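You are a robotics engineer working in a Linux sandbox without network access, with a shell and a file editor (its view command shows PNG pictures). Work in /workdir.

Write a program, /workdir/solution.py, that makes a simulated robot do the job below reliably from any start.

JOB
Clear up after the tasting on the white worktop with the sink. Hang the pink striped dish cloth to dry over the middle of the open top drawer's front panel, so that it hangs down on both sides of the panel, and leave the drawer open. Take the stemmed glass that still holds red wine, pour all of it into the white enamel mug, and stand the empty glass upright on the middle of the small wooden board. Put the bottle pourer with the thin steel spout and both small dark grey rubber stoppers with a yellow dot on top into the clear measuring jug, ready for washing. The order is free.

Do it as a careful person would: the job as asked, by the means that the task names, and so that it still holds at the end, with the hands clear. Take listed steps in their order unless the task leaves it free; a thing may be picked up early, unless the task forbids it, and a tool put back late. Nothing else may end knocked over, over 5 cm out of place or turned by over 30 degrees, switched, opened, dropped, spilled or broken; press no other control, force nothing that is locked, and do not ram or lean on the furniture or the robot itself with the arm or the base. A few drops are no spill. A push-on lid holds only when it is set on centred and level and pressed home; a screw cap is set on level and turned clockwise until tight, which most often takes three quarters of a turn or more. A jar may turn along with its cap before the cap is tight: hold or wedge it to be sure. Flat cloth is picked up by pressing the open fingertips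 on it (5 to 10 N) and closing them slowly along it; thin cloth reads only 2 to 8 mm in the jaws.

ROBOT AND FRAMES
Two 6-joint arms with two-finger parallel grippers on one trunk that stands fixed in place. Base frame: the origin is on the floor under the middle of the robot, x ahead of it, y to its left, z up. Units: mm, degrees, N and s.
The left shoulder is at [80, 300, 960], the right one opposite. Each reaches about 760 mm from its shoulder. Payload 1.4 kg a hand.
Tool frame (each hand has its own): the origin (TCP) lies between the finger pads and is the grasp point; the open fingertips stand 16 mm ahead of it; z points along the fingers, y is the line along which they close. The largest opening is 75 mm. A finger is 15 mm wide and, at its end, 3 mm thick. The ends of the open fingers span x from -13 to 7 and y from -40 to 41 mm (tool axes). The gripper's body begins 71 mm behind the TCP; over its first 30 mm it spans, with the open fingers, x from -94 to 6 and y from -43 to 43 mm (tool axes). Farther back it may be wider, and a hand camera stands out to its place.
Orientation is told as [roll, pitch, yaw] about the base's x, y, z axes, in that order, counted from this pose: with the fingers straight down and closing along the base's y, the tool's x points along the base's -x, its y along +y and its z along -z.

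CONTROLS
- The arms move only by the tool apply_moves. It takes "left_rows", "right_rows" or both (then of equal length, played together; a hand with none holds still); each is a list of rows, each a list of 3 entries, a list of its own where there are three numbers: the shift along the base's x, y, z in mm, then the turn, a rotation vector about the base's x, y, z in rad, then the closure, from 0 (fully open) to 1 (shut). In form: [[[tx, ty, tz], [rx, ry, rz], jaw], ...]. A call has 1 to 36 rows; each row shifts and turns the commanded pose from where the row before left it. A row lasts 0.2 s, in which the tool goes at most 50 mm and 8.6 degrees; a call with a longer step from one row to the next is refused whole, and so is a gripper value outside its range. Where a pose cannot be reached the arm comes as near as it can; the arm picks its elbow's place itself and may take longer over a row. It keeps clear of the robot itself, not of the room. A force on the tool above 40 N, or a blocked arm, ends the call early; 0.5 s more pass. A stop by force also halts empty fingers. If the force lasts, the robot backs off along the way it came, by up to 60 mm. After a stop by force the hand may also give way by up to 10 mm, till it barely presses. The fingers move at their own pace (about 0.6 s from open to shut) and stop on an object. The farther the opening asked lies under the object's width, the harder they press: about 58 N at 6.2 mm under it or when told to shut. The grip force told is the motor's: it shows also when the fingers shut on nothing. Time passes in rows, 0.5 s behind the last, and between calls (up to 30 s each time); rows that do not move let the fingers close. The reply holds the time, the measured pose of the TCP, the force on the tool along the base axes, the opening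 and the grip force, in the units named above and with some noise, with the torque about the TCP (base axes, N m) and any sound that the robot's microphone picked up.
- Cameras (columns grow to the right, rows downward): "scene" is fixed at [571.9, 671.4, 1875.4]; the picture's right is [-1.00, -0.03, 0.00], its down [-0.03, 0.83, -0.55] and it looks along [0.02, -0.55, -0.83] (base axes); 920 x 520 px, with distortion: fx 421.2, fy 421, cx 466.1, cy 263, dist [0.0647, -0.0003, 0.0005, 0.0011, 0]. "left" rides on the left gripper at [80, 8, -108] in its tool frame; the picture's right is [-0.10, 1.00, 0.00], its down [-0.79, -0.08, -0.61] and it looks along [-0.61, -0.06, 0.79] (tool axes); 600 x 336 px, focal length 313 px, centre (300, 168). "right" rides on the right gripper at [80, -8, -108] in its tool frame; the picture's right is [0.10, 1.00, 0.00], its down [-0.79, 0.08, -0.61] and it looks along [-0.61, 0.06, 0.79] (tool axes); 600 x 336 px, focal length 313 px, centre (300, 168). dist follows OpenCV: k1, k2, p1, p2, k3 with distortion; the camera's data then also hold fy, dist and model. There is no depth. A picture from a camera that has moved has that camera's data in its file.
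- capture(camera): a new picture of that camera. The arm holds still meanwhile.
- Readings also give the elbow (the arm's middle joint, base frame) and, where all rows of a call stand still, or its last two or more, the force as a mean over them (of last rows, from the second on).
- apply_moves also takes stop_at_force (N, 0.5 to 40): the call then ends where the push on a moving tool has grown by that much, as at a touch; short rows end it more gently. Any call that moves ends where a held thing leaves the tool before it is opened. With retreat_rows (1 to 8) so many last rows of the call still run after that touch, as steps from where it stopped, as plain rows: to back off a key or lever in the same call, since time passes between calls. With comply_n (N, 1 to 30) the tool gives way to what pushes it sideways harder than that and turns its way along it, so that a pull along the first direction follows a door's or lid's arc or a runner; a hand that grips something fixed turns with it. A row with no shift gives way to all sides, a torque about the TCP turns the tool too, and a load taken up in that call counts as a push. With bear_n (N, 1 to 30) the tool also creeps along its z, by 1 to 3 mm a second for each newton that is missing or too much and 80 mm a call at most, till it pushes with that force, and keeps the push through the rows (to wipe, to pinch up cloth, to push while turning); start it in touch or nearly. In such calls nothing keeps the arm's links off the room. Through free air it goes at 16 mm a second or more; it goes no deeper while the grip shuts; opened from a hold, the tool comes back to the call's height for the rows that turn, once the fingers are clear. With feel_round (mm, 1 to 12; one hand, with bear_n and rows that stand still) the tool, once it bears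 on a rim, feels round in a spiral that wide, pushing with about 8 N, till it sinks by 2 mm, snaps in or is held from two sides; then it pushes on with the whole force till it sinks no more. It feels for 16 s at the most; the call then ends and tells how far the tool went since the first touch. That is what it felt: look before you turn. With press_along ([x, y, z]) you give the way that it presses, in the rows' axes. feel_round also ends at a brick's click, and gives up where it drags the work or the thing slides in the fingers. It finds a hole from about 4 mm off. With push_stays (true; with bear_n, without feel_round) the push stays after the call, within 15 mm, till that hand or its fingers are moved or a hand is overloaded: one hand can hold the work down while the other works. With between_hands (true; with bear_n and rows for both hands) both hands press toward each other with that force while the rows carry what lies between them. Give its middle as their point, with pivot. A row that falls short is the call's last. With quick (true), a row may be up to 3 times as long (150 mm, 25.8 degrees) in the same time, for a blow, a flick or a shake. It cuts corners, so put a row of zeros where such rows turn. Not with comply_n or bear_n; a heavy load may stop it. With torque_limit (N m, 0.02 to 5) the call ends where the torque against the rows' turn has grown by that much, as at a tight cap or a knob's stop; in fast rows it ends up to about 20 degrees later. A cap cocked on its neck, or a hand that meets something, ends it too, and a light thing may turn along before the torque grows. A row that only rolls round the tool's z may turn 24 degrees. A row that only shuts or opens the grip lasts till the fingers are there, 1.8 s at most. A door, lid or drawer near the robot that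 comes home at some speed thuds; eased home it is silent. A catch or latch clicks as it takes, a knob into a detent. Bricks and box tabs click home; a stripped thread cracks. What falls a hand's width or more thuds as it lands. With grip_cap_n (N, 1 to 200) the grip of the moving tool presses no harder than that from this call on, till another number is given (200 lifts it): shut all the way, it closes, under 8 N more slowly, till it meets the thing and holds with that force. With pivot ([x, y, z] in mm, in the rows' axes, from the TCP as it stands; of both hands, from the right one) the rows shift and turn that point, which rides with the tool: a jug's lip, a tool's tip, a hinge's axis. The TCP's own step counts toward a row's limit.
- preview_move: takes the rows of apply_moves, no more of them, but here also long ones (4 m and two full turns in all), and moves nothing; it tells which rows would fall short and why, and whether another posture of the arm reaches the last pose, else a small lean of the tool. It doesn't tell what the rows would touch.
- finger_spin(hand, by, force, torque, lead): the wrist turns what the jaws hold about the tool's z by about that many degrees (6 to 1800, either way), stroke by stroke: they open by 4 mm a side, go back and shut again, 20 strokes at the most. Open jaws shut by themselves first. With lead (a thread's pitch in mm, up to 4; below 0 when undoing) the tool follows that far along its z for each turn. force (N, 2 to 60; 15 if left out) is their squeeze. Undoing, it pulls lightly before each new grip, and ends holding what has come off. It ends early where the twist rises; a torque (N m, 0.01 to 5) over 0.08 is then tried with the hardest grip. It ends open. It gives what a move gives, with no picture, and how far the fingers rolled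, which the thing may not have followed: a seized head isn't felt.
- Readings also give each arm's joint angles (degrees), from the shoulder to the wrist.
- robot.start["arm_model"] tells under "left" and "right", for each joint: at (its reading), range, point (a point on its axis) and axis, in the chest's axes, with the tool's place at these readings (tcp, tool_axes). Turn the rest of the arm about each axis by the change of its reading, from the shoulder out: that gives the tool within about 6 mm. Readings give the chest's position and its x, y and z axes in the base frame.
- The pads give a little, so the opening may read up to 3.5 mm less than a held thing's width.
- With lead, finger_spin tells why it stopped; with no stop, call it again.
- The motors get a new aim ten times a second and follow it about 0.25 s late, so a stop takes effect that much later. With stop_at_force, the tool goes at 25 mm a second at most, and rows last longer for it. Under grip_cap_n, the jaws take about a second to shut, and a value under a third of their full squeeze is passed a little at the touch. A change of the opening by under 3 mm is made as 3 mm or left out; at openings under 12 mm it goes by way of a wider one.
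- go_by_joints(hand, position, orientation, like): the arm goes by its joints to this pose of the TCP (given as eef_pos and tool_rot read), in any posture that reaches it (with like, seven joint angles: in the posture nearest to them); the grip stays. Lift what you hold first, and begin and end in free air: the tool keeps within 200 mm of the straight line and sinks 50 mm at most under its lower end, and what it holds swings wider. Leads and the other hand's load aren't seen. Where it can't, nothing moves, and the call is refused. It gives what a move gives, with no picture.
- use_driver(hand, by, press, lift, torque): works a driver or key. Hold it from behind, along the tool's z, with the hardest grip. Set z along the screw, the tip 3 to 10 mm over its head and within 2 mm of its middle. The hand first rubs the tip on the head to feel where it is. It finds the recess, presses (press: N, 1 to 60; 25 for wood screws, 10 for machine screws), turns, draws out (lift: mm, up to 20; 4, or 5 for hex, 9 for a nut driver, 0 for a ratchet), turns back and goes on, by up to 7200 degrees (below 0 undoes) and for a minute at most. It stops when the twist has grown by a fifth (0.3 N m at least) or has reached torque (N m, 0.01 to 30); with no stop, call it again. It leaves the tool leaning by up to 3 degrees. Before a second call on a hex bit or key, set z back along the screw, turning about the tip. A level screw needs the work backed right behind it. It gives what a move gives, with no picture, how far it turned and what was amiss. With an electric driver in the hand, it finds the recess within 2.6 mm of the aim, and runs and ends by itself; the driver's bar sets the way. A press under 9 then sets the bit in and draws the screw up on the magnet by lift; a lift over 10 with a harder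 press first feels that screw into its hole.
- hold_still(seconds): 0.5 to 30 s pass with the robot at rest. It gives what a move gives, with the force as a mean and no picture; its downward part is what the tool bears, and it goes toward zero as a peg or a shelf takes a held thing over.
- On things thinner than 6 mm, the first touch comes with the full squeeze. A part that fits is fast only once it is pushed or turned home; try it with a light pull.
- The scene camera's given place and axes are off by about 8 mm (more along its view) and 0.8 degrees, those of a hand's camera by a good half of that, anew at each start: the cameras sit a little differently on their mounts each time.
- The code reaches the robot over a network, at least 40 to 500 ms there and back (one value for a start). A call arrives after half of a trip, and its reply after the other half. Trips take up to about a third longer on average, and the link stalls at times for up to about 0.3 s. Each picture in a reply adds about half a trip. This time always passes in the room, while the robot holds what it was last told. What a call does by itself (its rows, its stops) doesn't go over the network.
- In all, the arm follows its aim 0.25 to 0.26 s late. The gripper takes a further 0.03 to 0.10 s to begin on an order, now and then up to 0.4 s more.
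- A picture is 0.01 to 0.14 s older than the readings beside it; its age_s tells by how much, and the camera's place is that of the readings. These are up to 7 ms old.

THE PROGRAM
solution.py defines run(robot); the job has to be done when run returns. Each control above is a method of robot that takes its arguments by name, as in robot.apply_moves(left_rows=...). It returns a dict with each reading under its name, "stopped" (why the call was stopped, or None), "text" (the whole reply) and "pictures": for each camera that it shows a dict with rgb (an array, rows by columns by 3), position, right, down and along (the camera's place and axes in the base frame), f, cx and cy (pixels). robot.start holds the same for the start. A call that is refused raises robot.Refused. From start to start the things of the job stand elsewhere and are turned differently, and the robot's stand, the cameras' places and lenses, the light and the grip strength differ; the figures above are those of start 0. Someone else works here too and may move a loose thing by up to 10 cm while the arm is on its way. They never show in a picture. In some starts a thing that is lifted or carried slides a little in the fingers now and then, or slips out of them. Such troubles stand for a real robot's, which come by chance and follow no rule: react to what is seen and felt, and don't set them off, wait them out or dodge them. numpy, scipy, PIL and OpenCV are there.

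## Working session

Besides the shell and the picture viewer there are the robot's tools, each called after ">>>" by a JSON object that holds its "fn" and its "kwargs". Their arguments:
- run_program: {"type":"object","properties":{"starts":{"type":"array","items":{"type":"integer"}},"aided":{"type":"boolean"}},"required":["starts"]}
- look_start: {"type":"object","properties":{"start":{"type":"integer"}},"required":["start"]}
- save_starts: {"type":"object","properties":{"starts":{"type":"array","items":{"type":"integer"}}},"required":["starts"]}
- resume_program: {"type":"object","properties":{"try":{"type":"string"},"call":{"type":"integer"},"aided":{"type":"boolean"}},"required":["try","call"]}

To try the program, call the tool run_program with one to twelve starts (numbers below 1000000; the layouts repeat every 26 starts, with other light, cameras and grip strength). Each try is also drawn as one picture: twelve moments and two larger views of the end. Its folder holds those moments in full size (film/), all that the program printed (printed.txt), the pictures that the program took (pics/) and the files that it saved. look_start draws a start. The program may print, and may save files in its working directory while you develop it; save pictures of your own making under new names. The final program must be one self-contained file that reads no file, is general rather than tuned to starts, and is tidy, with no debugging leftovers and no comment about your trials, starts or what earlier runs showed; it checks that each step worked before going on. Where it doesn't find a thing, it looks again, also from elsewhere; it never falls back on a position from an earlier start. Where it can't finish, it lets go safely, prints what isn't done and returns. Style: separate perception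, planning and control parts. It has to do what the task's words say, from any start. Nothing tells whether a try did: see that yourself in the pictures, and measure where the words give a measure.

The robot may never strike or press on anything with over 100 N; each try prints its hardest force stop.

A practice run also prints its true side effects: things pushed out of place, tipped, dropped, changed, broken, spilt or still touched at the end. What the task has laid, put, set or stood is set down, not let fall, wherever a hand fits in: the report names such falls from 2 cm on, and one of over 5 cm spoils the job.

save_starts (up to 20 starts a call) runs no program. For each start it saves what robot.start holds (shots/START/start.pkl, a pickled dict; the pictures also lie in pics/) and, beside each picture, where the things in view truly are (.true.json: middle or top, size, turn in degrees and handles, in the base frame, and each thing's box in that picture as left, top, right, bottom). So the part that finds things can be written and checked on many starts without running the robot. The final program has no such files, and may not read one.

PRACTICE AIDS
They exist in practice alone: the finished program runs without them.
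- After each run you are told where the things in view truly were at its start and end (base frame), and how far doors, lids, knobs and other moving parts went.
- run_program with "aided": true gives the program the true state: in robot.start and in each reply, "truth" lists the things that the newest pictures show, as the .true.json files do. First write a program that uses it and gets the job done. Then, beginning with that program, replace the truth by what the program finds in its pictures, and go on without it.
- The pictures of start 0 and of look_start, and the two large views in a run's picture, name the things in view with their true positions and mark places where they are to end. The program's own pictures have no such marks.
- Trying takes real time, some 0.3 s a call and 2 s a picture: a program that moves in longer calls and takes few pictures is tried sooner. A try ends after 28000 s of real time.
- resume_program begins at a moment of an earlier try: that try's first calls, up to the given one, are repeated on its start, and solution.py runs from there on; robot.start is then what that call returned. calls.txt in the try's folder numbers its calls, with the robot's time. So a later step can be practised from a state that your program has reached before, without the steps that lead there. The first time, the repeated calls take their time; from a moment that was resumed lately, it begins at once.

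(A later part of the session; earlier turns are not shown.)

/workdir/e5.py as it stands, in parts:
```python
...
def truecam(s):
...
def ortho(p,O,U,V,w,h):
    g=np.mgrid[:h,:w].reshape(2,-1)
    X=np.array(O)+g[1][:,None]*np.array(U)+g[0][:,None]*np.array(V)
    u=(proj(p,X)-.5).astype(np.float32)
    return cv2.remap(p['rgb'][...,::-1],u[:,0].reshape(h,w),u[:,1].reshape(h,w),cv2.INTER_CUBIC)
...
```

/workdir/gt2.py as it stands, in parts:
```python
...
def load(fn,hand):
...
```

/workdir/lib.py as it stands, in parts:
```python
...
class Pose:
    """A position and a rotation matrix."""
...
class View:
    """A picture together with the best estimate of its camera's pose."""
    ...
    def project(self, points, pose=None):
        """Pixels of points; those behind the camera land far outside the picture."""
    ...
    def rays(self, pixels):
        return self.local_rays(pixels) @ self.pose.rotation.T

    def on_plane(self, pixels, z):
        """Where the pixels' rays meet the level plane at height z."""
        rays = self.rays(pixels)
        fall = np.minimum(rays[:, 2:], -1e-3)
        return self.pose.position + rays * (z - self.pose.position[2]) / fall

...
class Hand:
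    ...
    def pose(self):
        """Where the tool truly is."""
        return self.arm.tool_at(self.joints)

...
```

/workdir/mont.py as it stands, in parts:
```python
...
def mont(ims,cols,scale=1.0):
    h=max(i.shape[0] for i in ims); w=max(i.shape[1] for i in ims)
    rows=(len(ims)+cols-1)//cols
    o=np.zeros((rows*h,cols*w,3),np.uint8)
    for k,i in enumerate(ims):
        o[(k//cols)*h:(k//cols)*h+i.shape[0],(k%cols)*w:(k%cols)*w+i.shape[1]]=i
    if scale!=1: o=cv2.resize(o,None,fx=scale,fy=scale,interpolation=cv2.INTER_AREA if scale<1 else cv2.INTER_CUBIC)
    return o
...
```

```bash
cd /workdir; cat src/b_view.py; cat src/d_plan.py; cat src/e_ctrl.py
```

```text
# ======================================================================================
# Perception: pictures and calibration
# ======================================================================================

def finger_corners(opening, side):
    """Corners of the wedge of one finger (side is -1 or 1) in the tool frame."""
    inner = opening / 2.0
    corners = [(x, inner + y, z) for x, y, z in (
        (6, 0, 16), (6, 3, 16), (-10, 0, 16), (-10, 3, 16), (-24, 0, -14), (-24, 6, -14),
        (6, 0, -58), (6, 25, -58), (-52, 0, -42), (-52, 16, -42))]
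    return np.array(corners, float) * [1, side, 1]


def box_corners(xs, ys, zs):
    return np.array([(x, y, z) for x in xs for y in ys for z in zs], float)


def gripper_parts(opening):
    """Convex parts of the gripper, each as its corners in the tool frame."""
    parts = [box_corners((-94, 6), (-43, 43), (-86, -66))]
    for side in (-1, 1):
        inner = side * opening / 2.0
        parts.append(finger_corners(opening, side))
        parts.append(np.vstack([box_corners((-94, 6), (inner, inner + side * 25), (-68, -56)),
                                box_corners((-52,), (inner, inner + side * 16), (-42,))]))
    return parts


class View:
    """A picture together with the best estimate of its camera's pose."""

    def __init__(self, picture, pose=None):
        self.rgb = np.ascontiguousarray(picture["rgb"])
        self.pose = picture_pose(picture) if pose is None else pose
        self.focal = float(picture["f"])
        self.matrix = np.array([[self.focal, 0.0, picture["cx"] - 0.5],
                                [0.0, picture.get("fy", self.focal), picture["cy"] - 0.5],
                                [0.0, 0.0, 1.0]])
        self.distortion = np.array(picture.get("dist", np.zeros(5)), float)
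        self.hidden = np.zeros(self.rgb.shape[:2], np.uint8)
        self.joints = None
        self._segments = None

    def project(self, points, pose=None):
        """Pixels of points; those behind the camera land far outside the picture."""
        local = (pose or self.pose).to_local(points)
        depth = np.maximum(local[..., 2], 1.0)
        x, y = np.clip(local[..., 0] / depth, -3, 3), np.clip(local[..., 1] / depth, -3, 3)
        k1, k2, p1, p2, k3 = self.distortion
        r2 = x * x + y * y
        bounded = np.minimum(r2, 2.0)
        radial = 1 + bounded * (k1 + bounded * (k2 + bounded * k3))
        bent = np.stack([x * radial + 2 * p1 * x * y + p2 * (r2 + 2 * x * x),
                         y * radial + p1 * (r2 + 2 * y * y) + 2 * p2 * x * y], -1)
        return bent * self.matrix.diagonal()[:2] + self.matrix[:2, 2]

    def local_rays(self, pixels):
        pixels = np.asarray(pixels, float).reshape(-1, 1, 2)
        flat = cv2.undistortPoints(pixels, self.matrix, self.distortion)[:, 0]
        return unit(np.c_[flat, np.ones(len(flat))])

    def rays(self, pixels):
        return self.local_rays(pixels) @ self.pose.rotation.T

    def on_plane(self, pixels, z):
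        """Where the pixels' rays meet the level plane at height z."""
        rays = self.rays(pixels)
        fall = np.minimum(rays[:, 2:], -1e-3)
        return self.pose.position + rays * (z - self.pose.position[2]) / fall

    def hide(self, corners, margin):
        """Mark the pixels covered by a convex body as showing nothing of the room."""
        hull = cv2.convexHull(np.round(self.project(corners)).astype(np.int32))
        cv2.fillConvexPoly(self.hidden, hull, 1)
        cv2.polylines(self.hidden, [hull], True, 1, 2 * int(margin) + 1)

    def shows(self, pixels, border=2):
        """Whether pixels lie in the picture and are not hidden by the robot."""
        height, width = self.hidden.shape
        x, y = pixels[..., 0], pixels[..., 1]
        inside = (x >= border) & (x <= width - 1 - border) & (y >= border) & (y <= height - 1 - border)
        rows, columns = np.clip(y + 0.5, 0, height - 1), np.clip(x + 0.5, 0, width - 1)
        return inside & (self.hidden[rows.astype(int), columns.astype(int)] == 0)

    def segments(self):
        """Straight edges: normals of their planes of sight, middle rays and lengths in pixels."""
        if self._segments is None:
            grey = cv2.cvtColor(self.rgb, cv2.COLOR_RGB2GRAY)
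            found = cv2.createLineSegmentDetector().detect(grey)[0]
            ends = np.zeros((0, 2, 2)) if found is None else found.reshape(-1, 2, 2).astype(float)
            lengths = np.linalg.norm(ends[:, 0] - ends[:, 1], axis=1)
            keep = (lengths > 16) & self.shows(ends.mean(1), 3)
            if not keep.any():
                return np.zeros((0, 3)), np.zeros((0, 3)), np.zeros(0)
            first, last = self.local_rays(ends[keep, 0]), self.local_rays(ends[keep, 1])
            self._segments = unit(np.cross(first, last)), unit(first + last), lengths[keep]
        return self._segments


def edge_misalignment(view, rotation):
    """For each straight edge, its angle from the nearest axis of the room."""
    normals, middles, _ = view.segments()
    across = np.sqrt(np.maximum(1 - (middles @ rotation.T) ** 2, 0.02))
    angles = np.degrees(normals @ rotation.T / across)
    return angles[np.arange(len(angles)), np.abs(angles).argmin(1)]


def edge_residuals(view, rotation, tolerance):
    """Misalignments in units of their spread, bounded so that stray edges do not pull."""
    lengths = view.segments()[2]
    scaled = edge_misalignment(view, rotation) / np.hypot(tolerance, 20.0 / lengths)
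    return np.sqrt(np.minimum(lengths, 150.0) / 60.0) * scaled / np.sqrt(1 + scaled ** 2 / 2)


def level_scene_camera(view):
    """The scene camera's pose, turned so that the room's straight edges follow the axes."""
    pose, swing = view.pose, np.zeros(3)
    for tolerance in (2.0, 1.0, 0.4):
        swing = least_squares(
            lambda w: np.r_[edge_residuals(view, turn(w) @ pose.rotation, tolerance), w / 0.8],
            swing, diff_step=1e-3, x_scale=1.0).x
    return Pose(pose.position, turn(swing) @ pose.rotation)


def find_fingertips(views, arm):
    """Pixels of the two open fingertips: what stays dark in all of a hand's pictures."""
    brightest = np.max([view.rgb.max(2) for view in views], axis=0)
    zoom, reach = 4, 28
    tips = []
    for x, y in np.round(views[0].project(FINGERTIPS, arm.mount)).astype(int):
        patch = brightest[y - reach:y + reach + 8, x - reach:x + reach]
        patch = cv2.resize(patch, None, fx=zoom, fy=zoom, interpolation=cv2.INTER_CUBIC)
        level = 0.55 * np.percentile(patch, 5) + 0.45 * np.percentile(patch, 70)
        dark = cv2.morphologyEx((patch < level).astype(np.uint8), cv2.MORPH_OPEN, np.ones((5, 5)))
        labels = cv2.connectedComponents(dark)[1]
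        finger = np.bincount(labels[-1], minlength=2)[1:].argmax() + 1
        rows, columns = np.nonzero(labels == finger)
        if len(rows) == 0 or rows.min() == 0:
            return None
        tip = np.array([columns[rows < rows.min() + 10].mean() + 0.5, rows.min()]) / zoom - 0.5
        tips.append(tip + [x - reach, y - reach])
    return np.array(tips)


def search_wrist_offsets(arm, views):
    """Coarse search for the wrist's joint offsets that square the pictures with the room."""
    steps = np.arange(-9.0, 9.1, 1.5)
    grid = np.stack(np.meshgrid(steps, steps, steps), -1).reshape(-1, 3)
    cost = ((grid / 5.0) ** 2).sum(1)
    for view in views:
        rotation = arm.camera_at(view.joints, arm.USUAL_ERROR).rotation
        probes = [arm.camera_at(view.joints, arm.USUAL_ERROR + np.eye(18)[k]) for k in (3, 4, 5)]
        axes = np.array([turn_vector(probe.rotation @ rotation.T) for probe in probes])
        cost += [np.sum(edge_residuals(view, turn(offsets @ axes) @ rotation, 1.2) ** 2)
                 for offsets in grid]
    return grid[cost.argmin()]


def calibrate_arm(arm, views, fingertips, sightings=()):
    """Fit the arm's errors to the room's edges, the fingertips and sighted landmarks.

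    A sighting is (view, point in the room, pixel).
    """
    def residuals(error, tolerance):
        poses = {view: arm.camera_at(view.joints, error) for view in views}
        parts = [(error - arm.USUAL_ERROR) / arm.ERROR_SPREAD,
                 (arm.tool_at(arm.home, error).position - arm.home_pose.position) / 8.0]
        parts += [edge_residuals(view, pose.rotation, tolerance) for view, pose in poses.items()]
        if fingertips is not None:
            parts.append((views[0].project(FINGERTIPS, arm.true_mount(error)) - fingertips).ravel() / 0.7)
        for view, point, pixel in sightings:
            miss = (view.project(point, poses[view]) - pixel) / 2.0
            parts.append(miss / (1 + miss @ miss / 4) ** 0.25)
        return np.concatenate(parts)

    if not sightings:
        arm.error = arm.USUAL_ERROR.copy()
        arm.error[3:6] = search_wrist_offsets(arm, views)
        arm.error[arm.SHIFT] = arm.home_pose.position - arm.tool_at(arm.home).position
    for tolerance in (0.4,) if sightings else (1.0, 0.4):
        arm.error = least_squares(residuals, arm.error, args=(tolerance,), x_scale=arm.ERROR_SPREAD,
                                  ftol=1e-4, max_nfev=20).x
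    for view in views:
        view.pose = arm.camera_at(view.joints)


# ======================================================================================
# Planning
# ======================================================================================

def eased_path(waypoints, speed, swing):
    """Poses, one a row, along the waypoints, with a gentle start and stop."""
    legs = []
    for start, end in zip(waypoints, waypoints[1:]):
        shift, swing_vector = start.step_to(end)
        legs.append(max(np.linalg.norm(shift) / speed, np.linalg.norm(swing_vector) / swing, 1e-6))
    marks = np.r_[0.0, np.cumsum(legs)]
    rows = int(np.ceil(marks[-1])) + 2
    pace = np.minimum(np.minimum(np.arange(1, rows + 1), np.arange(rows, 0, -1)), 3)
    poses = []
    for along in marks[-1] * np.cumsum(pace) / pace.sum():
        leg = min(np.searchsorted(marks, along, side="right"), len(legs)) - 1
        poses.append(waypoints[leg].toward(waypoints[leg + 1], (along - marks[leg]) / legs[leg]))
    return poses


def joint_path(arm, poses, near=None, margin=0.0):
    """Joint angles for each pose, or None if one is out of reach."""
    path = []
    for pose in poses:
        near = arm.joints_for(pose, near, margin)
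        if near is None:
            return None
        path.append(near)
    return path


# ======================================================================================
# Control
# ======================================================================================

class Hand:
    """Moves one arm in the room's frame and takes pictures with its camera.

    The joints are soft, so each is led beyond its goal: by its friction in the way it turns,
    by what the load bends it, and by a trim that takes up the rest.
    """

    MAX_ROWS = 36
    FRICTION = np.array([0.2, 0.55, 0.35, 0.25, 0.25, 0.3])
    GIVE = np.array([0.7, 0.7, 0.7, 4.0, 5.0, 5.0])

    def __init__(self, robot, side):
        self.robot, self.side = robot, side
        self.arm = ArmModel(robot.start, side)
        self.opening, self.load = FULL_OPENING, 0.0
        self._take_in(robot.start)
        self.forget_aim()

    @property
    def pose(self):
        """Where the tool truly is."""
        return self.arm.tool_at(self.joints)

    @property
    def goal(self):
        """Where the tool was last sent."""
        return self.arm.tool_at(self.goal_joints)

    def forget_aim(self):
        """Start afresh from where the tool stands, as the robot does after a stop."""
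        self.aim, self.goal_joints = self.reading, self.joints.copy()
        self.way, self.trim = np.zeros(6), np.zeros(6)

    def _take_in(self, reply):
        self.reading = read_pose(reply, self.side)
        near = np.array(reply[self.side + "_joint angles"])[ArmModel.JOINTS]
        self.joints = self.arm.joints_of(self.reading, near)
        self.width = reply[self.side + "_width"]
        self.force = np.array(reply.get(self.side + "_mean force", reply[self.side + "_force"]))

    def _aim_for(self, joints, motion):
        self.way = np.clip(self.way + motion / 0.2, -1.0, 1.0)
        lead = self.FRICTION * self.way - self.GIVE * self.arm.torques(joints, self.load) + self.trim
        return self.arm.reading_at(np.clip(joints + lead, *self.arm.limits.T))

    def _play(self, aims, **options):
        """Send the arm through poses as it reads them; returns why it stopped early, if it did."""
        rows = []
        for aim in aims:
            shift, swing = self.aim.step_to(aim)
            parts = int(np.ceil(max(np.linalg.norm(shift) / 48.0, np.linalg.norm(swing) / 8.4, 1e-9)))
            row = [(shift / parts).tolist(), np.radians(swing / parts).tolist(),
                   1.0 - self.opening / FULL_OPENING]
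            rows += [row] * parts
            self.aim = aim
        for first in range(0, len(rows), self.MAX_ROWS):
            reply = self.robot.apply_moves(**{self.side + "_rows": rows[first:first + self.MAX_ROWS]},
                                           **options)
            self._take_in(reply)
            if reply["stopped"]:
                self.forget_aim()
                return reply["stopped"]
        return None

    def follow(self, waypoints, speed=30.0, swing=6.0, load=None, **options):
        """Go through the waypoints, easing in and out; speed and swing are per row."""
        path = joint_path(self.arm, eased_path([self.goal] + list(waypoints), speed, swing),
                          self.goal_joints)
        if path is None:
            raise StepFailed(f"the {self.side} arm cannot reach {np.round(waypoints[-1].position)}")
        aims = []
        for joints in path:
            motion = joints - self.goal_joints
            self.trim *= np.exp(-np.abs(motion).max() / 60.0)
            if load is not None:
                self.load += np.clip(load - self.load, -0.6, 0.6)
            aims.append(self._aim_for(joints, motion))
            self.goal_joints = joints
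        return self._play(aims + aims[-1:], **options)

    def settle(self, tolerance=2.0, tries=5):
        """Lead the joints by what they still lag until the tool is at its goal."""
        for _ in range(tries):
            shift, swing = self.pose.step_to(self.goal)
            if np.linalg.norm(shift) < tolerance and np.linalg.norm(swing) < tolerance / 2:
                return
            lag = self.goal_joints - self.joints
            self.trim = np.clip(self.trim + lag, -4.0, 4.0)
            aim = self._aim_for(self.goal_joints, lag / 2)
            if self._play([aim, aim]):
                return

    def move(self, *waypoints, tolerance=None, **options):
        """Follow waypoints through free air, and settle at the last if a tolerance is given."""
        stopped = self.follow(waypoints, **options)
        if stopped:
            raise StepFailed(f"the {self.side} hand was stopped: {stopped}")
        if tolerance:
            self.settle(tolerance)

    def set_opening(self, opening, rows=1, **options):
        """Open or shut the fingers in so many steps; returns the width they come to."""
        still = [[0.0, 0.0, 0.0], [0.0, 0.0, 0.0]]
        steps = np.linspace(self.opening, opening, rows + 1)[1:]
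        commands = [still + [float(1.0 - step / FULL_OPENING)] for step in list(steps) + [opening] * 2]
        self.opening = opening
        self._take_in(self.robot.apply_moves(**{self.side + "_rows": commands}, **options))
        return self.width

    def wait(self, seconds):
        self._take_in(self.robot.hold_still(seconds=seconds))

    def look(self):
        picture = self.robot.capture(camera=self.side)["pictures"][self.side]
        self.joints = self.arm.joints_of_picture(picture, self.joints)
        view = View(picture, self.arm.camera_at(self.joints))
        view.joints = self.joints.copy()
        for part in gripper_parts(self.width):
            view.hide(self.pose.to_world(part), 3)
        return view
```

```bash
cd /workdir; cat src/dev_log.py; cat x1.py; cat build.sh; cat mont.py; cat calls.py; cat e5.py
```

```text
import pickle, time as _time, traceback
np.set_printoptions(precision=1, suppress=True, linewidth=170)
class Logged:
    def __init__(s, robot):
        s.r = robot; s.start = robot.start; s.Refused = robot.Refused; s.log = [('start', {}, robot.start)]
        s.truth = list(robot.start.get('truth') or [])
    def __getattr__(s, name):
        f = getattr(s.r, name)
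        def call(**k):
            r = f(**k); s.log.append((name, k, r))
            if r.get('truth'): s.truth = r['truth']
            if r.get('stopped'): print('  [stopped]', len(s.log) - 1, r['stopped'])
            for line in r['text'].split('\n'):
                if any(w in line.lower() for w in ('sound', 'heard', 'microphone', 'short')): print('  [note]', len(s.log) - 1, line[:200])
            return r
        return call
    def save(s):
        pickle.dump(s.log, open('log.pkl', 'wb'))
def true_things(robot, name):
    return [t for t in robot.truth if t['name'] == name]
def yellow_dots(rgb):
    h = cv2.cvtColor(rgb, cv2.COLOR_RGB2HSV)
    m = ((h[..., 0] > 14) & (h[..., 0] < 30) & (h[..., 1] > 130) & (h[..., 2] > 80)).astype(np.uint8)
    n, l, st, c = cv2.connectedComponentsWithStats(m)
    return np.array([c[i] for i in range(1, n) if 8 < st[i, 4] < 400] or [[-99, -99]])
def dev_calibrate(robot, hand, poses):
    views = []
    for p, o in poses:
        hand.move(Pose(p, tool_rotation(*o))); views.append(hand.look())
    t0 = _time.time()
    tips = find_fingertips(views, hand.arm); calibrate_arm(hand.arm, views, tips)
    X = [np.array(t['centre']) + [0, 0, 16] for t in robot.start['truth'] if t['name'] == 'vacuum stopper']
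    S = []
    for v in views:
        D = yellow_dots(v.rgb)
        for x in X:
            d = np.linalg.norm(D - v.project(x), axis=1)
            if d.min() < 22: S.append((v, x, D[d.argmin()]))
    if S: calibrate_arm(hand.arm, views, tips, S)
    print(hand.side, 'calib', hand.arm.error, len(S), 'res', np.array([np.linalg.norm(v.project(x) - u) for v, x, u in S]), round(_time.time() - t0, 1))
def run(robot):
    robot = Logged(robot)
    try: experiment(robot)
    except Exception: traceback.print_exc()
    finally: robot.save()
def dbg(h, tag=''):
    print(tag, 'err', h.pose.position - h.goal.position, 'lagq', h.joints - h.goal_joints, 'trim', h.trim, 'w', h.width, 'F', h.force)
def experiment(robot):
    L = Hand(robot, 'left'); R = Hand(robot, 'right')
    L.move(Pose([400, 300, 1000], tool_rotation(0, 10)))
    dev_calibrate(robot, L, [([400, 300, 1090], (0, 24)), ([470, 330, 1050], (15, 27)), ([500, 280, 990], (0, 38)), ([500, 230, 1010], (-5, 58))])
    T = robot.start['truth']
    g = np.array([t for t in T if 'glass' in t['name']][0]['centre']); g[2] = 910
    mug = np.array([t for t in T if 'mug' in t['name']][0]['centre']) - [16, 0, 0]; mug[2] = 990
    board = np.array([t for t in T if 'lid' in t['name']][0]['centre']); board[2] = 920
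    R.move(Pose([380, -300, 1000], tool_rotation(0, 10)), Pose([560, -90, 1060], tool_rotation(45, 48)))
    yaw = L.arm.bearing_of(g); rot = tool_rotation(yaw, 83)
    grasp = Pose(g + [0, 0, 100] + 3 * heading(yaw), rot)
    L.move(grasp.shifted(-90 * heading(yaw))); dbg(L); L.settle(1.5); dbg(L)
    L.move(grasp, speed=10); dbg(L); L.settle(1.5)
    print('width', L.set_opening(0, grip_cap_n=20), L.force)
    held = L.pose.inverse() @ Pose(g, np.eye(3))
    L.move(grasp.shifted([0, 0, 50]), speed=8, load=2.0); dbg(L, 'lift'); L.settle(2); dbg(L)
    yaw = L.arm.bearing_of(mug) - 4
    def pour(roll, up):
        Rt = tool_rotation(yaw, 83 + min(1, abs(roll) / 50) * 14, roll); G = Pose([0, 0, 0], Rt) @ held
        a = G.rotation[:, 2]; d = unit(a * a[2] - UP); lip = G.position + 152 * a + 23 * d
        return Pose(mug + [0, 0, up] - 12 * unit(a * [1, 1, 0]) - 10 * heading(yaw) - lip, Rt)
    P = [pour(-a, up) for a, up in ((30, 120), (45, 85), (60, 60))]
    L.move(L.goal.shifted([0, 0, 50]), *P, speed=12, swing=4); dbg(L); L.settle(3)
    for a, up in ((70, 50), (80, 42), (90, 35), (100, 30), (108, 28), (114, 28)):
        L.move(pour(-a, up), speed=8, swing=2); L.wait(1)
        dbg(L, (a, round(np.degrees(np.arccos((L.pose @ held).rotation[2, 2]))))); R.look(); L.look()
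    robot.capture(camera='scene'); print([t for t in robot.truth if 'glass' in t['name'] or 'mug' in t['name']], (L.pose @ held).to_world([0, 0, 76]))
    L.move(pour(-90, 40), *P[::-1], speed=12, swing=4, load=1.6)
    yb = L.arm.bearing_of(board)
    put = Pose(board, turn([0, 0, yb - L.arm.bearing_of(g)])) @ held.inverse()
    L.move(put.shifted([0, 0, 90] - 30 * heading(yb)), put.shifted([0, 0, 30]), speed=15, swing=4); dbg(L); L.settle(2)
    for h in (20, 12, 6, 2, -2, -6):
        L.move(put.shifted([0, 0, h]), speed=4); dbg(L, h)
    L.move(put, load=0); dbg(L); R.look()
    L.set_opening(75, rows=4); dbg(L)
    L.move(put.shifted(-80 * heading(yb) + [0, 0, 5]), speed=10); R.look()
    L.move(L.goal.shifted([0, 0, 60]), Pose([500, 280, 1050], tool_rotation(0, 45)))
    s = min((np.array(t['centre']) for t in T if 'stopper' in t['name']), key=lambda c: c[1]); s[2] = 935
    jug = np.array([t for t in T if 'jug' in t['name']][0]['centre']) - [0, 15, 0]; jug[2] = 1057
    yaw = L.arm.bearing_of(s); grasp = Pose(s, tool_rotation(yaw, 38)); L.opening = 55
    L.move(grasp.shifted(-50 * grasp.rotation[:, 2]), tolerance=2); L.look()
    L.move(grasp, speed=10, tolerance=2); L.look(); print(L.set_opening(0, grip_cap_n=20))
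    L.move(grasp.shifted([-10, 0, 40]), speed=10); L.look(); dbg(L)
    yaw = L.arm.bearing_of(jug); rot = tool_rotation(yaw, 52)
    L.move(Pose([560, 290, 1110], tool_rotation(0, 60)), Pose(jug + [0, 0, 50], tool_rotation(yaw, 64)), tolerance=3)
    L.move(Pose(jug + [0, 0, -35] + 10 * heading(yaw), rot), speed=10, tolerance=3); L.look(); robot.capture(camera='scene')
    L.set_opening(45); L.wait(1)
    L.move(Pose(jug + [0, 0, 50], tool_rotation(yaw, 64)), Pose([480, 400, 1150], tool_rotation(yaw, 60)), speed=15); robot.capture(camera='scene')
#!/bin/bash
# build.sh [dev files...]
cd /workdir; cat src/[a-f]_*.py > lib.py; cat lib.py "$@" > solution.py; python3 -m py_compile solution.py
import sys,cv2,numpy as np
def mont(ims,cols,scale=1.0):
    h=max(i.shape[0] for i in ims); w=max(i.shape[1] for i in ims)
    rows=(len(ims)+cols-1)//cols
    o=np.zeros((rows*h,cols*w,3),np.uint8)
    for k,i in enumerate(ims):
        o[(k//cols)*h:(k//cols)*h+i.shape[0],(k%cols)*w:(k%cols)*w+i.shape[1]]=i
    if scale!=1: o=cv2.resize(o,None,fx=scale,fy=scale,interpolation=cv2.INTER_AREA if scale<1 else cv2.INTER_CUBIC)
    return o
if __name__=='__main__':
    out=sys.argv[1]; cols=int(sys.argv[2]); sc=float(sys.argv[3])
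    ims=[]
    for f in sys.argv[4:]:
        i=cv2.imread(f); cv2.putText(i,f[-28:],(3,12),0,0.4,(0,255,0),1); ims.append(i)
    cv2.imwrite(out,mont(ims,cols,sc))
import pickle,sys,numpy as np
L=pickle.load(open(sys.argv[1]+'/log.pkl','rb')); h=sys.argv[2]; a=int(sys.argv[3]); b=int(sys.argv[4]) if len(sys.argv)>4 else len(L)
for i,(n,k,r) in list(enumerate(L))[a:b]:
    if n=='capture': print(i,n,k['camera']); continue
    rows=k.get(h+'_rows')
    if n=='apply_moves' and not rows: continue
    if h+'_eef_pos' in r: print(i,n[:5],len(rows) if rows else '',np.sum([x[0] for x in rows],0).round() if rows else '',{a:b for a,b in k.items() if 'rows' not in a},r['time'],r[h+'_eef_pos'],r.get(h+'_mean force',r[h+'_force']),r[h+'_width'],r[h+'_finger_force'],r['stopped'] or '')
import pickle,numpy as np,sys,cv2,json
from e3 import *
def board_corners(t):
    c=np.array(t['centre']); a=np.radians(t['yaw'])
    return np.array([[c[0]+u*np.cos(a)-v*np.sin(a),c[1]+u*np.sin(a)+v*np.cos(a),920] for u,v in((80,50),(-80,50),(-80,-50),(80,-50))])
def truecam(s):
    d=pickle.load(open(f'shots/{s}/start.pkl','rb')); p=dict(d['pictures']['scene'])
    T=json.load(open(f'shots/{s}/pics/000_scene.true.json'))['things']
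    R,ev=manhattan(p)
    cl=[t for t in T if t['name']=='dish cloth'][0]
    def box(t,pos):
        q=dict(p,position=pos)
        if 'corners' in t: X=t['corners']
        else:
            X=board_corners(t); X=np.r_[X,X-[0,0,10]]
        u=proj(q,X,R); return np.r_[u.min(0),u.max(0)]
    D=np.array(dots(p['rgb']) or [[0,0]]); obs=[]
    for t in T:
        if t['name']=='vacuum stopper':
            X=np.array(t['centre'])+[0,0,17]
            u=proj(p,X,R)[0]; k=np.linalg.norm(D-u,axis=1).argmin()
            if np.linalg.norm(D[k]-u)<9: obs.append((X,D[k]))
    def f(x):
        r=[box(t,p['position']+x)-t['box'] for t in T if t['name'] in('wooden box lid',)]
        r+=[2*(proj(dict(p,position=p['position']+x),X,R)[0]-u) for X,u in obs]
        return np.concatenate(r+[x/15])
    o=least_squares(f,np.zeros(3))
    p['position']=p['position']+o.x; p['right'],p['down'],p['along']=R.T
    return p,T,o.x,len(obs)
def ortho(p,O,U,V,w,h):
    g=np.mgrid[:h,:w].reshape(2,-1)
    X=np.array(O)+g[1][:,None]*np.array(U)+g[0][:,None]*np.array(V)
    u=(proj(p,X)-.5).astype(np.float32)
    return cv2.remap(p['rgb'][...,::-1],u[:,0].reshape(h,w),u[:,1].reshape(h,w),cv2.INTER_CUBIC)
if __name__=='__main__':
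    acc=[]
    for s in range(26):
        p,T,x,n=truecam(s); print(s,x,n,end=' | ')
        if s in(6,11,21) or n<2: continue
        acc.append(ortho(p,[1250,800,910],[0,-1,0],[-1,0,0],1400,900))
    o=np.median(acc,0).astype(np.uint8)
    for x in range(400,1250,100): cv2.putText(o,'-%d'%x,(0,1250-x+4),0,.4,(255,0,0))
    for y in range(-500,800,100): cv2.line(o,(800-y,880),(800-y,900),(255,0,0)); cv2.putText(o,'%d'%y,(800-y,890),0,.4,(255,0,0))
    cv2.imwrite('v/a.png',o)
```

View /workdir/start0/pics/000_scene.png

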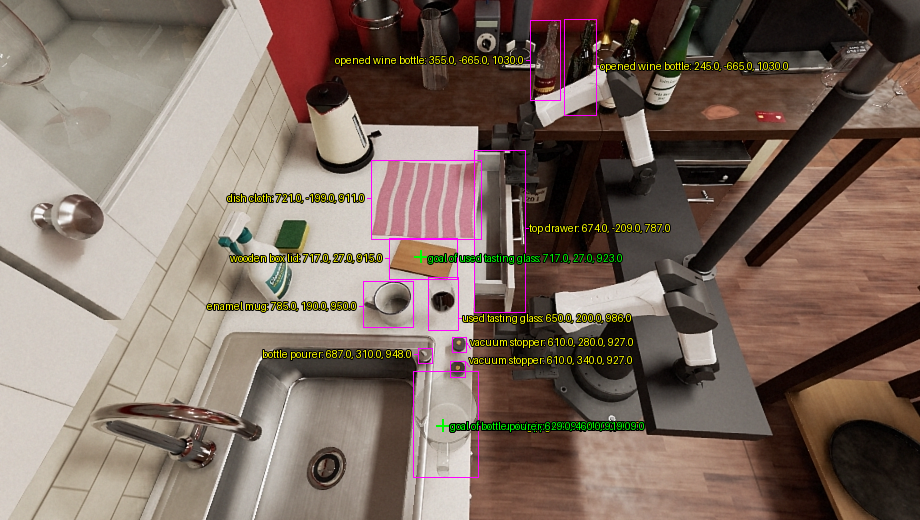

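```bash
cd /workdir; python3 -c "
import json
for t in json.load(open('shots/0/pics/000_scene.true.json'))['things']: print(t)
"; ls runs; ls runs/007*; ls runs/005_start2/pics | head -60
```

```text
{'name': 'dish cloth', 'centre': [721.0, -199.0, 911.0], 'corners': [[873.0, -53.0, 911.0], [571.0, -51.0, 910.0], [563.0, -354.0, 907.0], [865.0, -357.0, 911.0]], 'top_z': 912.0, 'own_corners': [[563.0, -354.0, 907.0], [865.0, -357.0, 911.0], [873.0, -53.0, 911.0], [571.0, -51.0, 910.0]], 'lies_open': 1.0, 'box': [371, 160, 481, 239]}
{'name': 'used tasting glass', 'centre': [650.0, 200.0, 986.0], 'size': [68.0, 66.0, 152.0], 'yaw': 0.0, 'tilt': 0, 'foot_top_z': [910.0, 1062.0], 'box': [428, 277, 458, 330]}
{'name': 'enamel mug', 'centre': [785.0, 190.0, 950.0], 'size': [118.0, 86.0, 80.0], 'yaw': 0.0, 'tilt': 0, 'foot_top_z': [910.0, 990.0], 'handles': [[842.0, 190.0, 961.0]], 'box': [363, 281, 413, 327]}
{'name': 'wooden box lid', 'centre': [717.0, 27.0, 915.0], 'size': [160.0, 100.0, 10.0], 'yaw': 168.0, 'tilt': 0, 'foot_top_z': [910.0, 920.0], 'box': [389, 238, 457, 279]}
{'name': 'vacuum stopper', 'centre': [610.0, 280.0, 927.0], 'size': [34.0, 34.0, 34.0], 'yaw': 0.0, 'tilt': 0, 'foot_top_z': [910.0, 944.0], 'box': [452, 337, 466, 352]}
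{'name': 'measuring jug', 'centre': [626.0, 475.0, 984.0], 'size': [173.0, 120.0, 145.0], 'yaw': 90.0, 'tilt': 2, 'foot_top_z': [910.0, 1059.0], 'handles': [[626.0, 555.0, 991.0]], 'box': [413, 371, 478, 477]}
{'name': 'vacuum stopper', 'centre': [610.0, 340.0, 927.0], 'size': [34.0, 34.0, 34.0], 'yaw': 0.0, 'tilt': 0, 'foot_top_z': [910.0, 944.0], 'box': [450, 361, 465, 377]}
{'name': 'bottle pourer', 'centre': [687.0, 310.0, 948.0], 'size': [32.0, 32.0, 71.0], 'yaw': 0.0, 'tilt': 3, 'foot_top_z': [912.0, 984.0], 'box': [418, 348, 432, 363]}
{'name': 'top drawer', 'centre': [674.0, -209.0, 787.0], 'handles': [[429.0, -209.0, 805.0]], 'moves': 'slides', 'axis': [-1.0, 0.0, 0.0], 'now': 150.0, 'shut_open': [0.0, 475.0], 'box': [474, 150, 525, 312]}
{'name': 'opened wine bottle', 'centre': [355.0, -665.0, 1030.0], 'size': [75.0, 75.0, 300.0], 'yaw': 180.0, 'tilt': 0, 'foot_top_z': [880.0, 1180.0], 'box': [530, 20, 560, 100]}
{'name': 'opened wine bottle', 'centre': [245.0, -665.0, 1030.0], 'size': [75.0, 75.0, 300.0], 'yaw': 180.0, 'tilt': 0, 'foot_top_z': [880.0, 1180.0], 'box': [564, 19, 596, 115]}
003_start0
004_start9
005_start2
005_start3
005_start5
005_start9
006_start9
007_start9
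calls.txt
film
film.png
log.pkl
pics
printed.txt
solution.py
000_left.json
000_left.png
000_right.json
000_right.png
000_scene.json
000_scene.png
003_left.json
003_left.png
005_left.json
005_left.png
008_left.json
008_left.png
010_left.json
010_left.png
012_left.json
012_left.png
014_left.json
014_left.png
017_left.json
017_left.png
019_left.json
019_left.png
021_left.json
021_left.png
024_left.json
024_left.png
026_left.json
026_left.png
029_left.json
029_left.png
031_left.json
031_left.png
034_left.json
034_left.png
036_left.json
036_left.png
039_left.json
039_left.png
041_left.json
041_left.png
043_left.json
043_left.png
046_left.json
046_left.png
048_left.json
048_left.png
052_right.json
052_right.png
054_right.json
054_right.png
056_right.json
056_right.png
058_right.json
058_right.png
061_right.json
061_right.png
```

```bash
cd /workdir; python3 mont.py v/a.png 2 1.3 runs/005_start2/pics/05[2-8]_right.png runs/005_start2/pics/061_right.png runs/005_start2/pics/000_right.png; cat gt2.py | head -60; cat runs/007_start9/printed.txt | tail -30
```

```text
from gt import *
np.set_printoptions(precision=2,suppress=True,linewidth=170)
def load(fn,hand):
    s=int(fn.split('start')[-1].strip('/'))%26
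    A=Arm(pickle.load(open(f'shots/{s}/start.pkl','rb')),hand)
    L=pickle.load(open(fn+'/log.pkl','rb')); V=[]
    for r in L:
        if not r['pictures']: q=r; continue
        c,p=list(r['pictures'].items())[0]
        if c!=hand: continue
        qq=np.array(q[c+'_joint angles'])[A.k]
        t,T,J,P=A.fk(qq,True)
        com=t+T@[-44,0,-130]
        ax=J[3:].T/200
        tau=np.array([np.cross(com-P[i],[0,0,-1])@ax[i] for i in range(6)])/300
        V.append(dict(p=p,q=qq,t=t,T=T,tau=tau,seg=segs(p),D=np.array(dots(p['rgb']) or [[-99,-99]]),st=[np.array(t['centre'])+[0,0,17] for t in r['truth'] if t['name']=='vacuum stopper'],rd=np.array(q[c+'_eef_pos'])))
    return A,V
def pose(A,v,x):
    t,T=A.fk(v['q']+x[:6]+x[12:18]*v['tau']); dR=T@v['T'].T
    R=dR@camR(v['p'])@rv(np.radians(x[9:12]))
    return t+dR@(v['p']['position']-v['t'])+T@x[6:9]+x[18:21],R
SD=np.r_[1,1,1,4,4,4,[3]*3,[.4]*3,[1.]*6,[20]*3]
def fit(A,V):
    x=np.zeros(21)
    Rs=[manhattan(v['p'])[0] for v in V[:6]]
    x=least_squares(lambda x:np.concatenate([np.degrees(Rot.from_matrix(pose(A,v,x)[1]@R.T).as_rotvec())/.3 for v,R in zip(V,Rs)]+[(A.fk(A.at+x[:6])[0]-A.tcp+x[18:])/3]+[x/SD*np.r_[3,3,3,[1]*9,[10]*6,[1]*3]]),x,loss='cauchy').x
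    for tol in (8,5,3,3):
        for v in V:
            C,R=pose(A,v,x); a,b,ln=v['seg']; v['idx']=line_res(C,R,a,b,tol=tol,f=v['p']['f']); v['obs']=[]
            v['w']=np.tile(np.sqrt(ln[v['idx'][0]]/100),2)
            for X in v['st']:
                u=proj(dict(v['p'],position=C),X,R)[0]; k=np.linalg.norm(v['D']-u,axis=1).argmin()
                if np.linalg.norm(v['D'][k]-u)<tol*1.5: v['obs'].append((X,v['D'][k]))
        def res(v,C,R):
            return np.concatenate([line_res(C,R,*v['seg'][:2],v['idx'],f=v['p']['f'])*v['w']]+[proj(dict(v['p'],position=C),X,R)[0]-u for X,u in v['obs']])
        x=least_squares(lambda x:np.concatenate([res(v,*pose(A,v,x)) for v in V]+[x/SD]),x,loss='soft_l1').x
    out=[]
    for v in V:
        C,R=pose(A,v,x)
        o=least_squares(lambda y:np.r_[res(v,C+y[:3],rv(np.radians(y[3:]))@R),y[:3]/4,y[3:]/.5],np.zeros(6),loss='soft_l1')
        out.append(o.x); v['C']=C+o.x[:3]; v['R']=rv(np.radians(o.x[3:]))@R
    return x,np.array(out)
if __name__=='__main__':
  for fn in sys.argv[1:]:
    for h in('left',):
        A,V=load(fn,h); x,o=fit(A,V)
        print(fn,h,'dq',x[:6],'mount',x[6:12],'sag',x[12:18],'base',x[18:],'home',A.fk(A.at+x[:6])[0]-A.tcp+x[18:]); print('    resid rms',np.sqrt((o**2).mean(0)),'max',abs(o).max(0))
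        pickle.dump([dict(p=v['p'],C=v['C'],R=v['R'],q=v['q']) for v in V],open(f'{fn}/gt_{h}.pkl','wb'))
left calib [ -0.5  -0.9  -0.1  -5.8  -0.5   0.6   0.5   0.3   0.6 -25.1  -3.    2.8  -3.3   1.1   0.6  -0.   -0.1   0.1] 6 res [0.4 0.5 2.1 2.1 2.3 1.6] 2.5
 err [-0.8  0.  -4.6] lagq [ 0.   0.2  0.1  0.5 -0.   0. ] trim [0. 0. 0. 0. 0. 0.] w 74.9 F [-2.1  0.5  0.4]
 err [0.1 0.6 2.1] lagq [ 0.  -0.2  0.1 -0.4  0.3 -0. ] trim [ 0.1 -0.2 -0.4  0.1  0.3  0.2] w 74.9 F [-1.8 -0.5 -0.1]
 err [-0.2  0.4  3.7] lagq [ 0.  -0.3  0.1 -0.2  0.3  0.1] trim [ 0.1 -0.1 -0.2  0.1  0.2  0.1] w 74.9 F [-5.4  0.2 -0.5]
width 62.4 [-3.7  0.3  0.3]
lift err [-0.1 -0.6 -8.6] lagq [-0.   0.5  0.1  0.5 -0.3 -0.1] trim [ 0.   0.2 -0.3  0.2 -0.1  0. ] w 62.4 F [-2.6 -1.6 -5.7]
 err [-0.3  0.1  1.1] lagq [-0.  -0.1  0.1 -0.1 -0.  -0. ] trim [ 0.2 -0.1  0.4 -0.7  0.2  0.2] w 62.4 F [ 2.7 -0.3 -0.8]
 err [-0.9  0.2  1.1] lagq [ 0.  -0.7  0.3  1.2  0.1 -0.4] trim [ 0.  -0.   0.1 -0.2  0.1  0. ] w 62.4 F [-2.5  0.3 -0.8]
(70, 71) err [0.  0.7 4.5] lagq [-0.1 -0.4 -0.6  1.2 -0.3 -0.4] trim [ 0.  -0.   0.1 -0.1  0.   0. ] w 62.4 F [ 0.9 -0.4 -0.2]
(80, 81) err [-0.7 -0.6  2.8] lagq [ 0.1 -0.5  0.1  0.7  0.  -0.2] trim [ 0.  -0.   0.1 -0.1  0.   0. ] w 62.4 F [ 0.5 -0.6 -0.3]
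(90, 91) err [ 0.4  0.6 -0.1] lagq [-0.1 -0.1 -0.3  0.9 -0.2 -0.4] trim [ 0.  -0.   0.1 -0.1  0.   0. ] w 62.4 F [ 0.4 -0.1 -0.4]
(100, 101) err [0.2 0.5 5.5] lagq [-0.1 -0.1 -0.6  0.1 -0.1 -0.2] trim [ 0.  -0.   0.  -0.1  0.   0. ] w 62.4 F [-0.3 -0.4  0.3]
(108, 108) err [-0.  -0.1  7.3] lagq [-0.  -0.1 -0.7  0.  -0.  -0.3] trim [ 0.  -0.   0.  -0.1  0.   0. ] w 62.4 F [-0.  -0.2  0.6]
(114, 115) err [-0.2  0.   6. ] lagq [ 0.  -0.2 -0.4  0.   0.1 -0.1] trim [ 0.  -0.   0.  -0.1  0.   0. ] w 62.4 F [ 1.7 -0.7 -0.3]
[{'name': 'used tasting glass', 'centre': [746.0, 120.0, 1078.0], 'size': [68.0, 66.0, 152.0], 'yaw': -9.0, 'tilt': 114, 'foot_top_z': [1015.0, 1141.0]}, {'name': 'enamel mug', 'centre': [787.0, 189.0, 950.0], 'size': [118.0, 86.0, 80.0], 'yaw': 3.0, 'tilt': 0, 'foot_top_z': [910.0, 990.0], 'handles': [[844.0, 191.0, 961.0]]}] [ 749.3  121.9 1077.1]
 err [ -3.6   1.2 -10.9] lagq [-0.  -0.1  1.   1.  -0.2 -0.1] trim [ 0. -0.  0. -0.  0.  0.] w 62.4 F [-8.   3.8 -3.4]
20 err [0.7 1.1 4.4] lagq [-0.  -0.2 -0.3  0.2  0.4  0.1] trim [-0.  -0.1 -0.3 -0.6  0.1  0.1] w 62.4 F [ 0.7 -0.5  0.2]
12 err [0.1 0.3 4.9] lagq [ 0.1 -0.3 -0.4  0.5  0.5  0.1] trim [-0.  -0.1 -0.3 -0.6  0.1  0.1] w 62.4 F [0.5 0.4 0.1]
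6 err [0.4 0.5 4.7] lagq [ 0.  -0.3 -0.2  0.1  0.4  0.1] trim [-0.  -0.1 -0.3 -0.6  0.1  0.1] w 62.4 F [ 0.5  0.3 -0.9]
2 err [0.8 0.1 6.9] lagq [ 0.  -0.3 -0.6  0.4  0.3  0.1] trim [-0.  -0.1 -0.3 -0.6  0.1  0.1] w 62.4 F [0.2 0.4 0. ]
-2 err [0.9 1.1 5.8] lagq [-0.  -0.3 -0.4  0.3  0.3  0.1] trim [-0.  -0.1 -0.3 -0.6  0.1  0.1] w 62.4 F [ 0.6 -0.6  0.6]
-6 err [1.  0.8 7.7] lagq [-0.  -0.4 -0.3 -0.1  0.4  0.1] trim [-0.  -0.1 -0.3 -0.6  0.1  0.1] w 62.4 F [ 0.2 -0.5  0.8]
 err [1.2 1.3 1.6] lagq [-0.1  0.   0.  -0.5  0.3  0.1] trim [-0.  -0.1 -0.3 -0.5  0.1  0.1] w 62.4 F [ 0.  -0.4 -2. ]
 err [1.8 0.6 3.8] lagq [ 0.   0.  -0.4 -0.3  0.5  0.1] trim [-0.  -0.1 -0.3 -0.5  0.1  0.1] w 74.9 F [-2.   0.9 -1.9]
25.7
 err [-0.6  0.  -3.5] lagq [ 0.   0.1  0.6 -0.3  0.  -0.3] trim [ 0.2 -0.1 -0.3  0.4  0.1 -0.1] w 23.8 F [-0.2 -0.1 -2.7]
```

View /workdir/v/a.png

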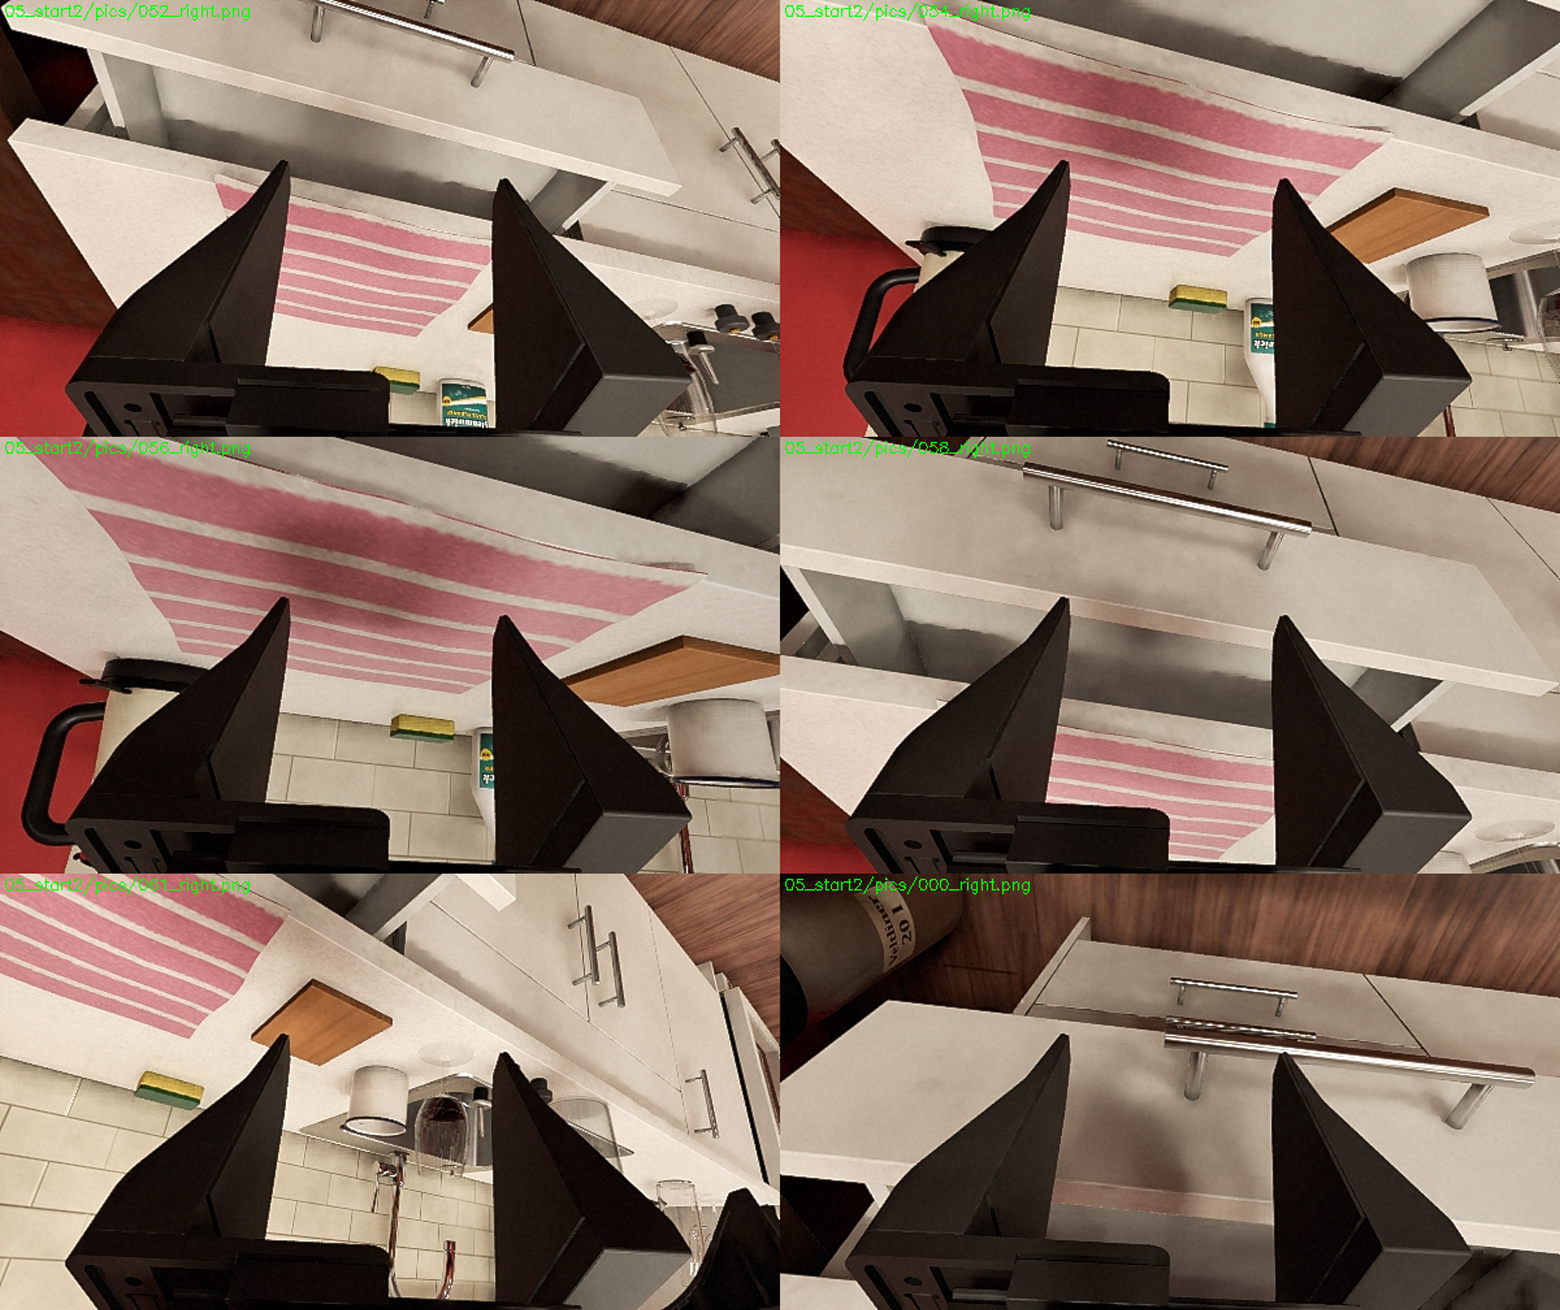

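```bash
cd /workdir; cat > t1.py <<'E'
import pickle,numpy as np,cv2
from lib import *
np.set_printoptions(precision=1,suppress=True)
G=pickle.load(open('runs/005_start2/gt_right.pkl','rb'))
V=[View(g['p'],Pose(g['C'],g['R'])) for g in G]
def tri(obs):
    A=np.zeros((3,3));b=np.zeros(3)
    for k,u in obs:
        d=V[k].rays(np.array(u)/1.3-.5)[0]; M=np.eye(3)-np.outer(d,d); A+=M; b+=M@V[k].pose.position
    X=np.linalg.solve(A,b); return X,[V[k].project(X)-(np.array(u)/1.3-.5) for k,u in obs]
print([v.pose.position for v in V])
print('top front left',tri([(0,(681,187)),(3,(1557-780,684-437)),(4,(515,898-874))]))
print('top inner left',tri([(0,(665,196)),(3,(1538-780,695-437)),(4,(499,910-874))]))
print('bottom front left',tri([(0,(641,98)),(3,(1478-780,564-437))]))
print('handle left',tri([(0,(513,56)),(3,(1310-780,529-437))]))
print('side wall top at panel',tri([(0,(612,184)),(3,(1452-780,682-437))]))
print('worktop corner',V[0].on_plane(np.array([8,140])/1.3,910))
print('cloth',V[0].on_plane(np.array([215,176])/1.3,910))
E
python3 t1.py
cat > t2.py <<'E'
from e5 import *
acc=[]
for s in range(26):
    p,T,x,n=truecam(s)
    if s in(6,11,21) or n<2: continue
    acc.append((s,p['position'],ortho(p,[620,140,868],[0,-1,0],[-1,0,0],700,260)))
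from mont import mont
ims=[]
for s,c,i in acc[:16]:
    i=i.copy(); cv2.putText(i,f'{s} {c.round()}',(3,12),0,.4,(0,255,0)); 
    for x in range(400,620,20): cv2.putText(i,'-%d'%x,(0,620-x+4),0,.3,(255,0,0))
    ims.append(i)
cv2.imwrite('v/a.png',mont(ims[:12],2,1))
E
python3 t2.py
```

```text
[array([ 248. , -255.6, 1160.9]), array([ 375.5, -247.6, 1089.8]), array([ 434.1, -236.7, 1023.3]), array([ 284.3, -221.7, 1070.7]), array([ 319.2, -125.9, 1146.1])]
top front left (array([462.9,  83.3, 881.2]), [array([ 1.2, -0.8]), array([-0.8,  0.7]), array([-0.8,  0.3])])
top inner left (array([481. ,  86.1, 877.7]), [array([ 2.9, -0.6]), array([-2.4,  0.5]), array([-1.4, -0.1])])
bottom front left (array([458.7,  82.5, 747. ]), [array([ 0.6, -0.8]), array([-0.8,  1. ])])
handle left (array([ 428.4, -105.9,  802.5]), [array([ 0.7, -0.1]), array([-0.9,  0.2])])
side wall top at panel (array([500.7,  40.8, 859.2]), [array([-0.1,  0. ]), array([ 0.1, -0.1])])
worktop corner [[ 578. -528.  910.]]
cloth [[ 566.2 -351.9  910. ]]
```

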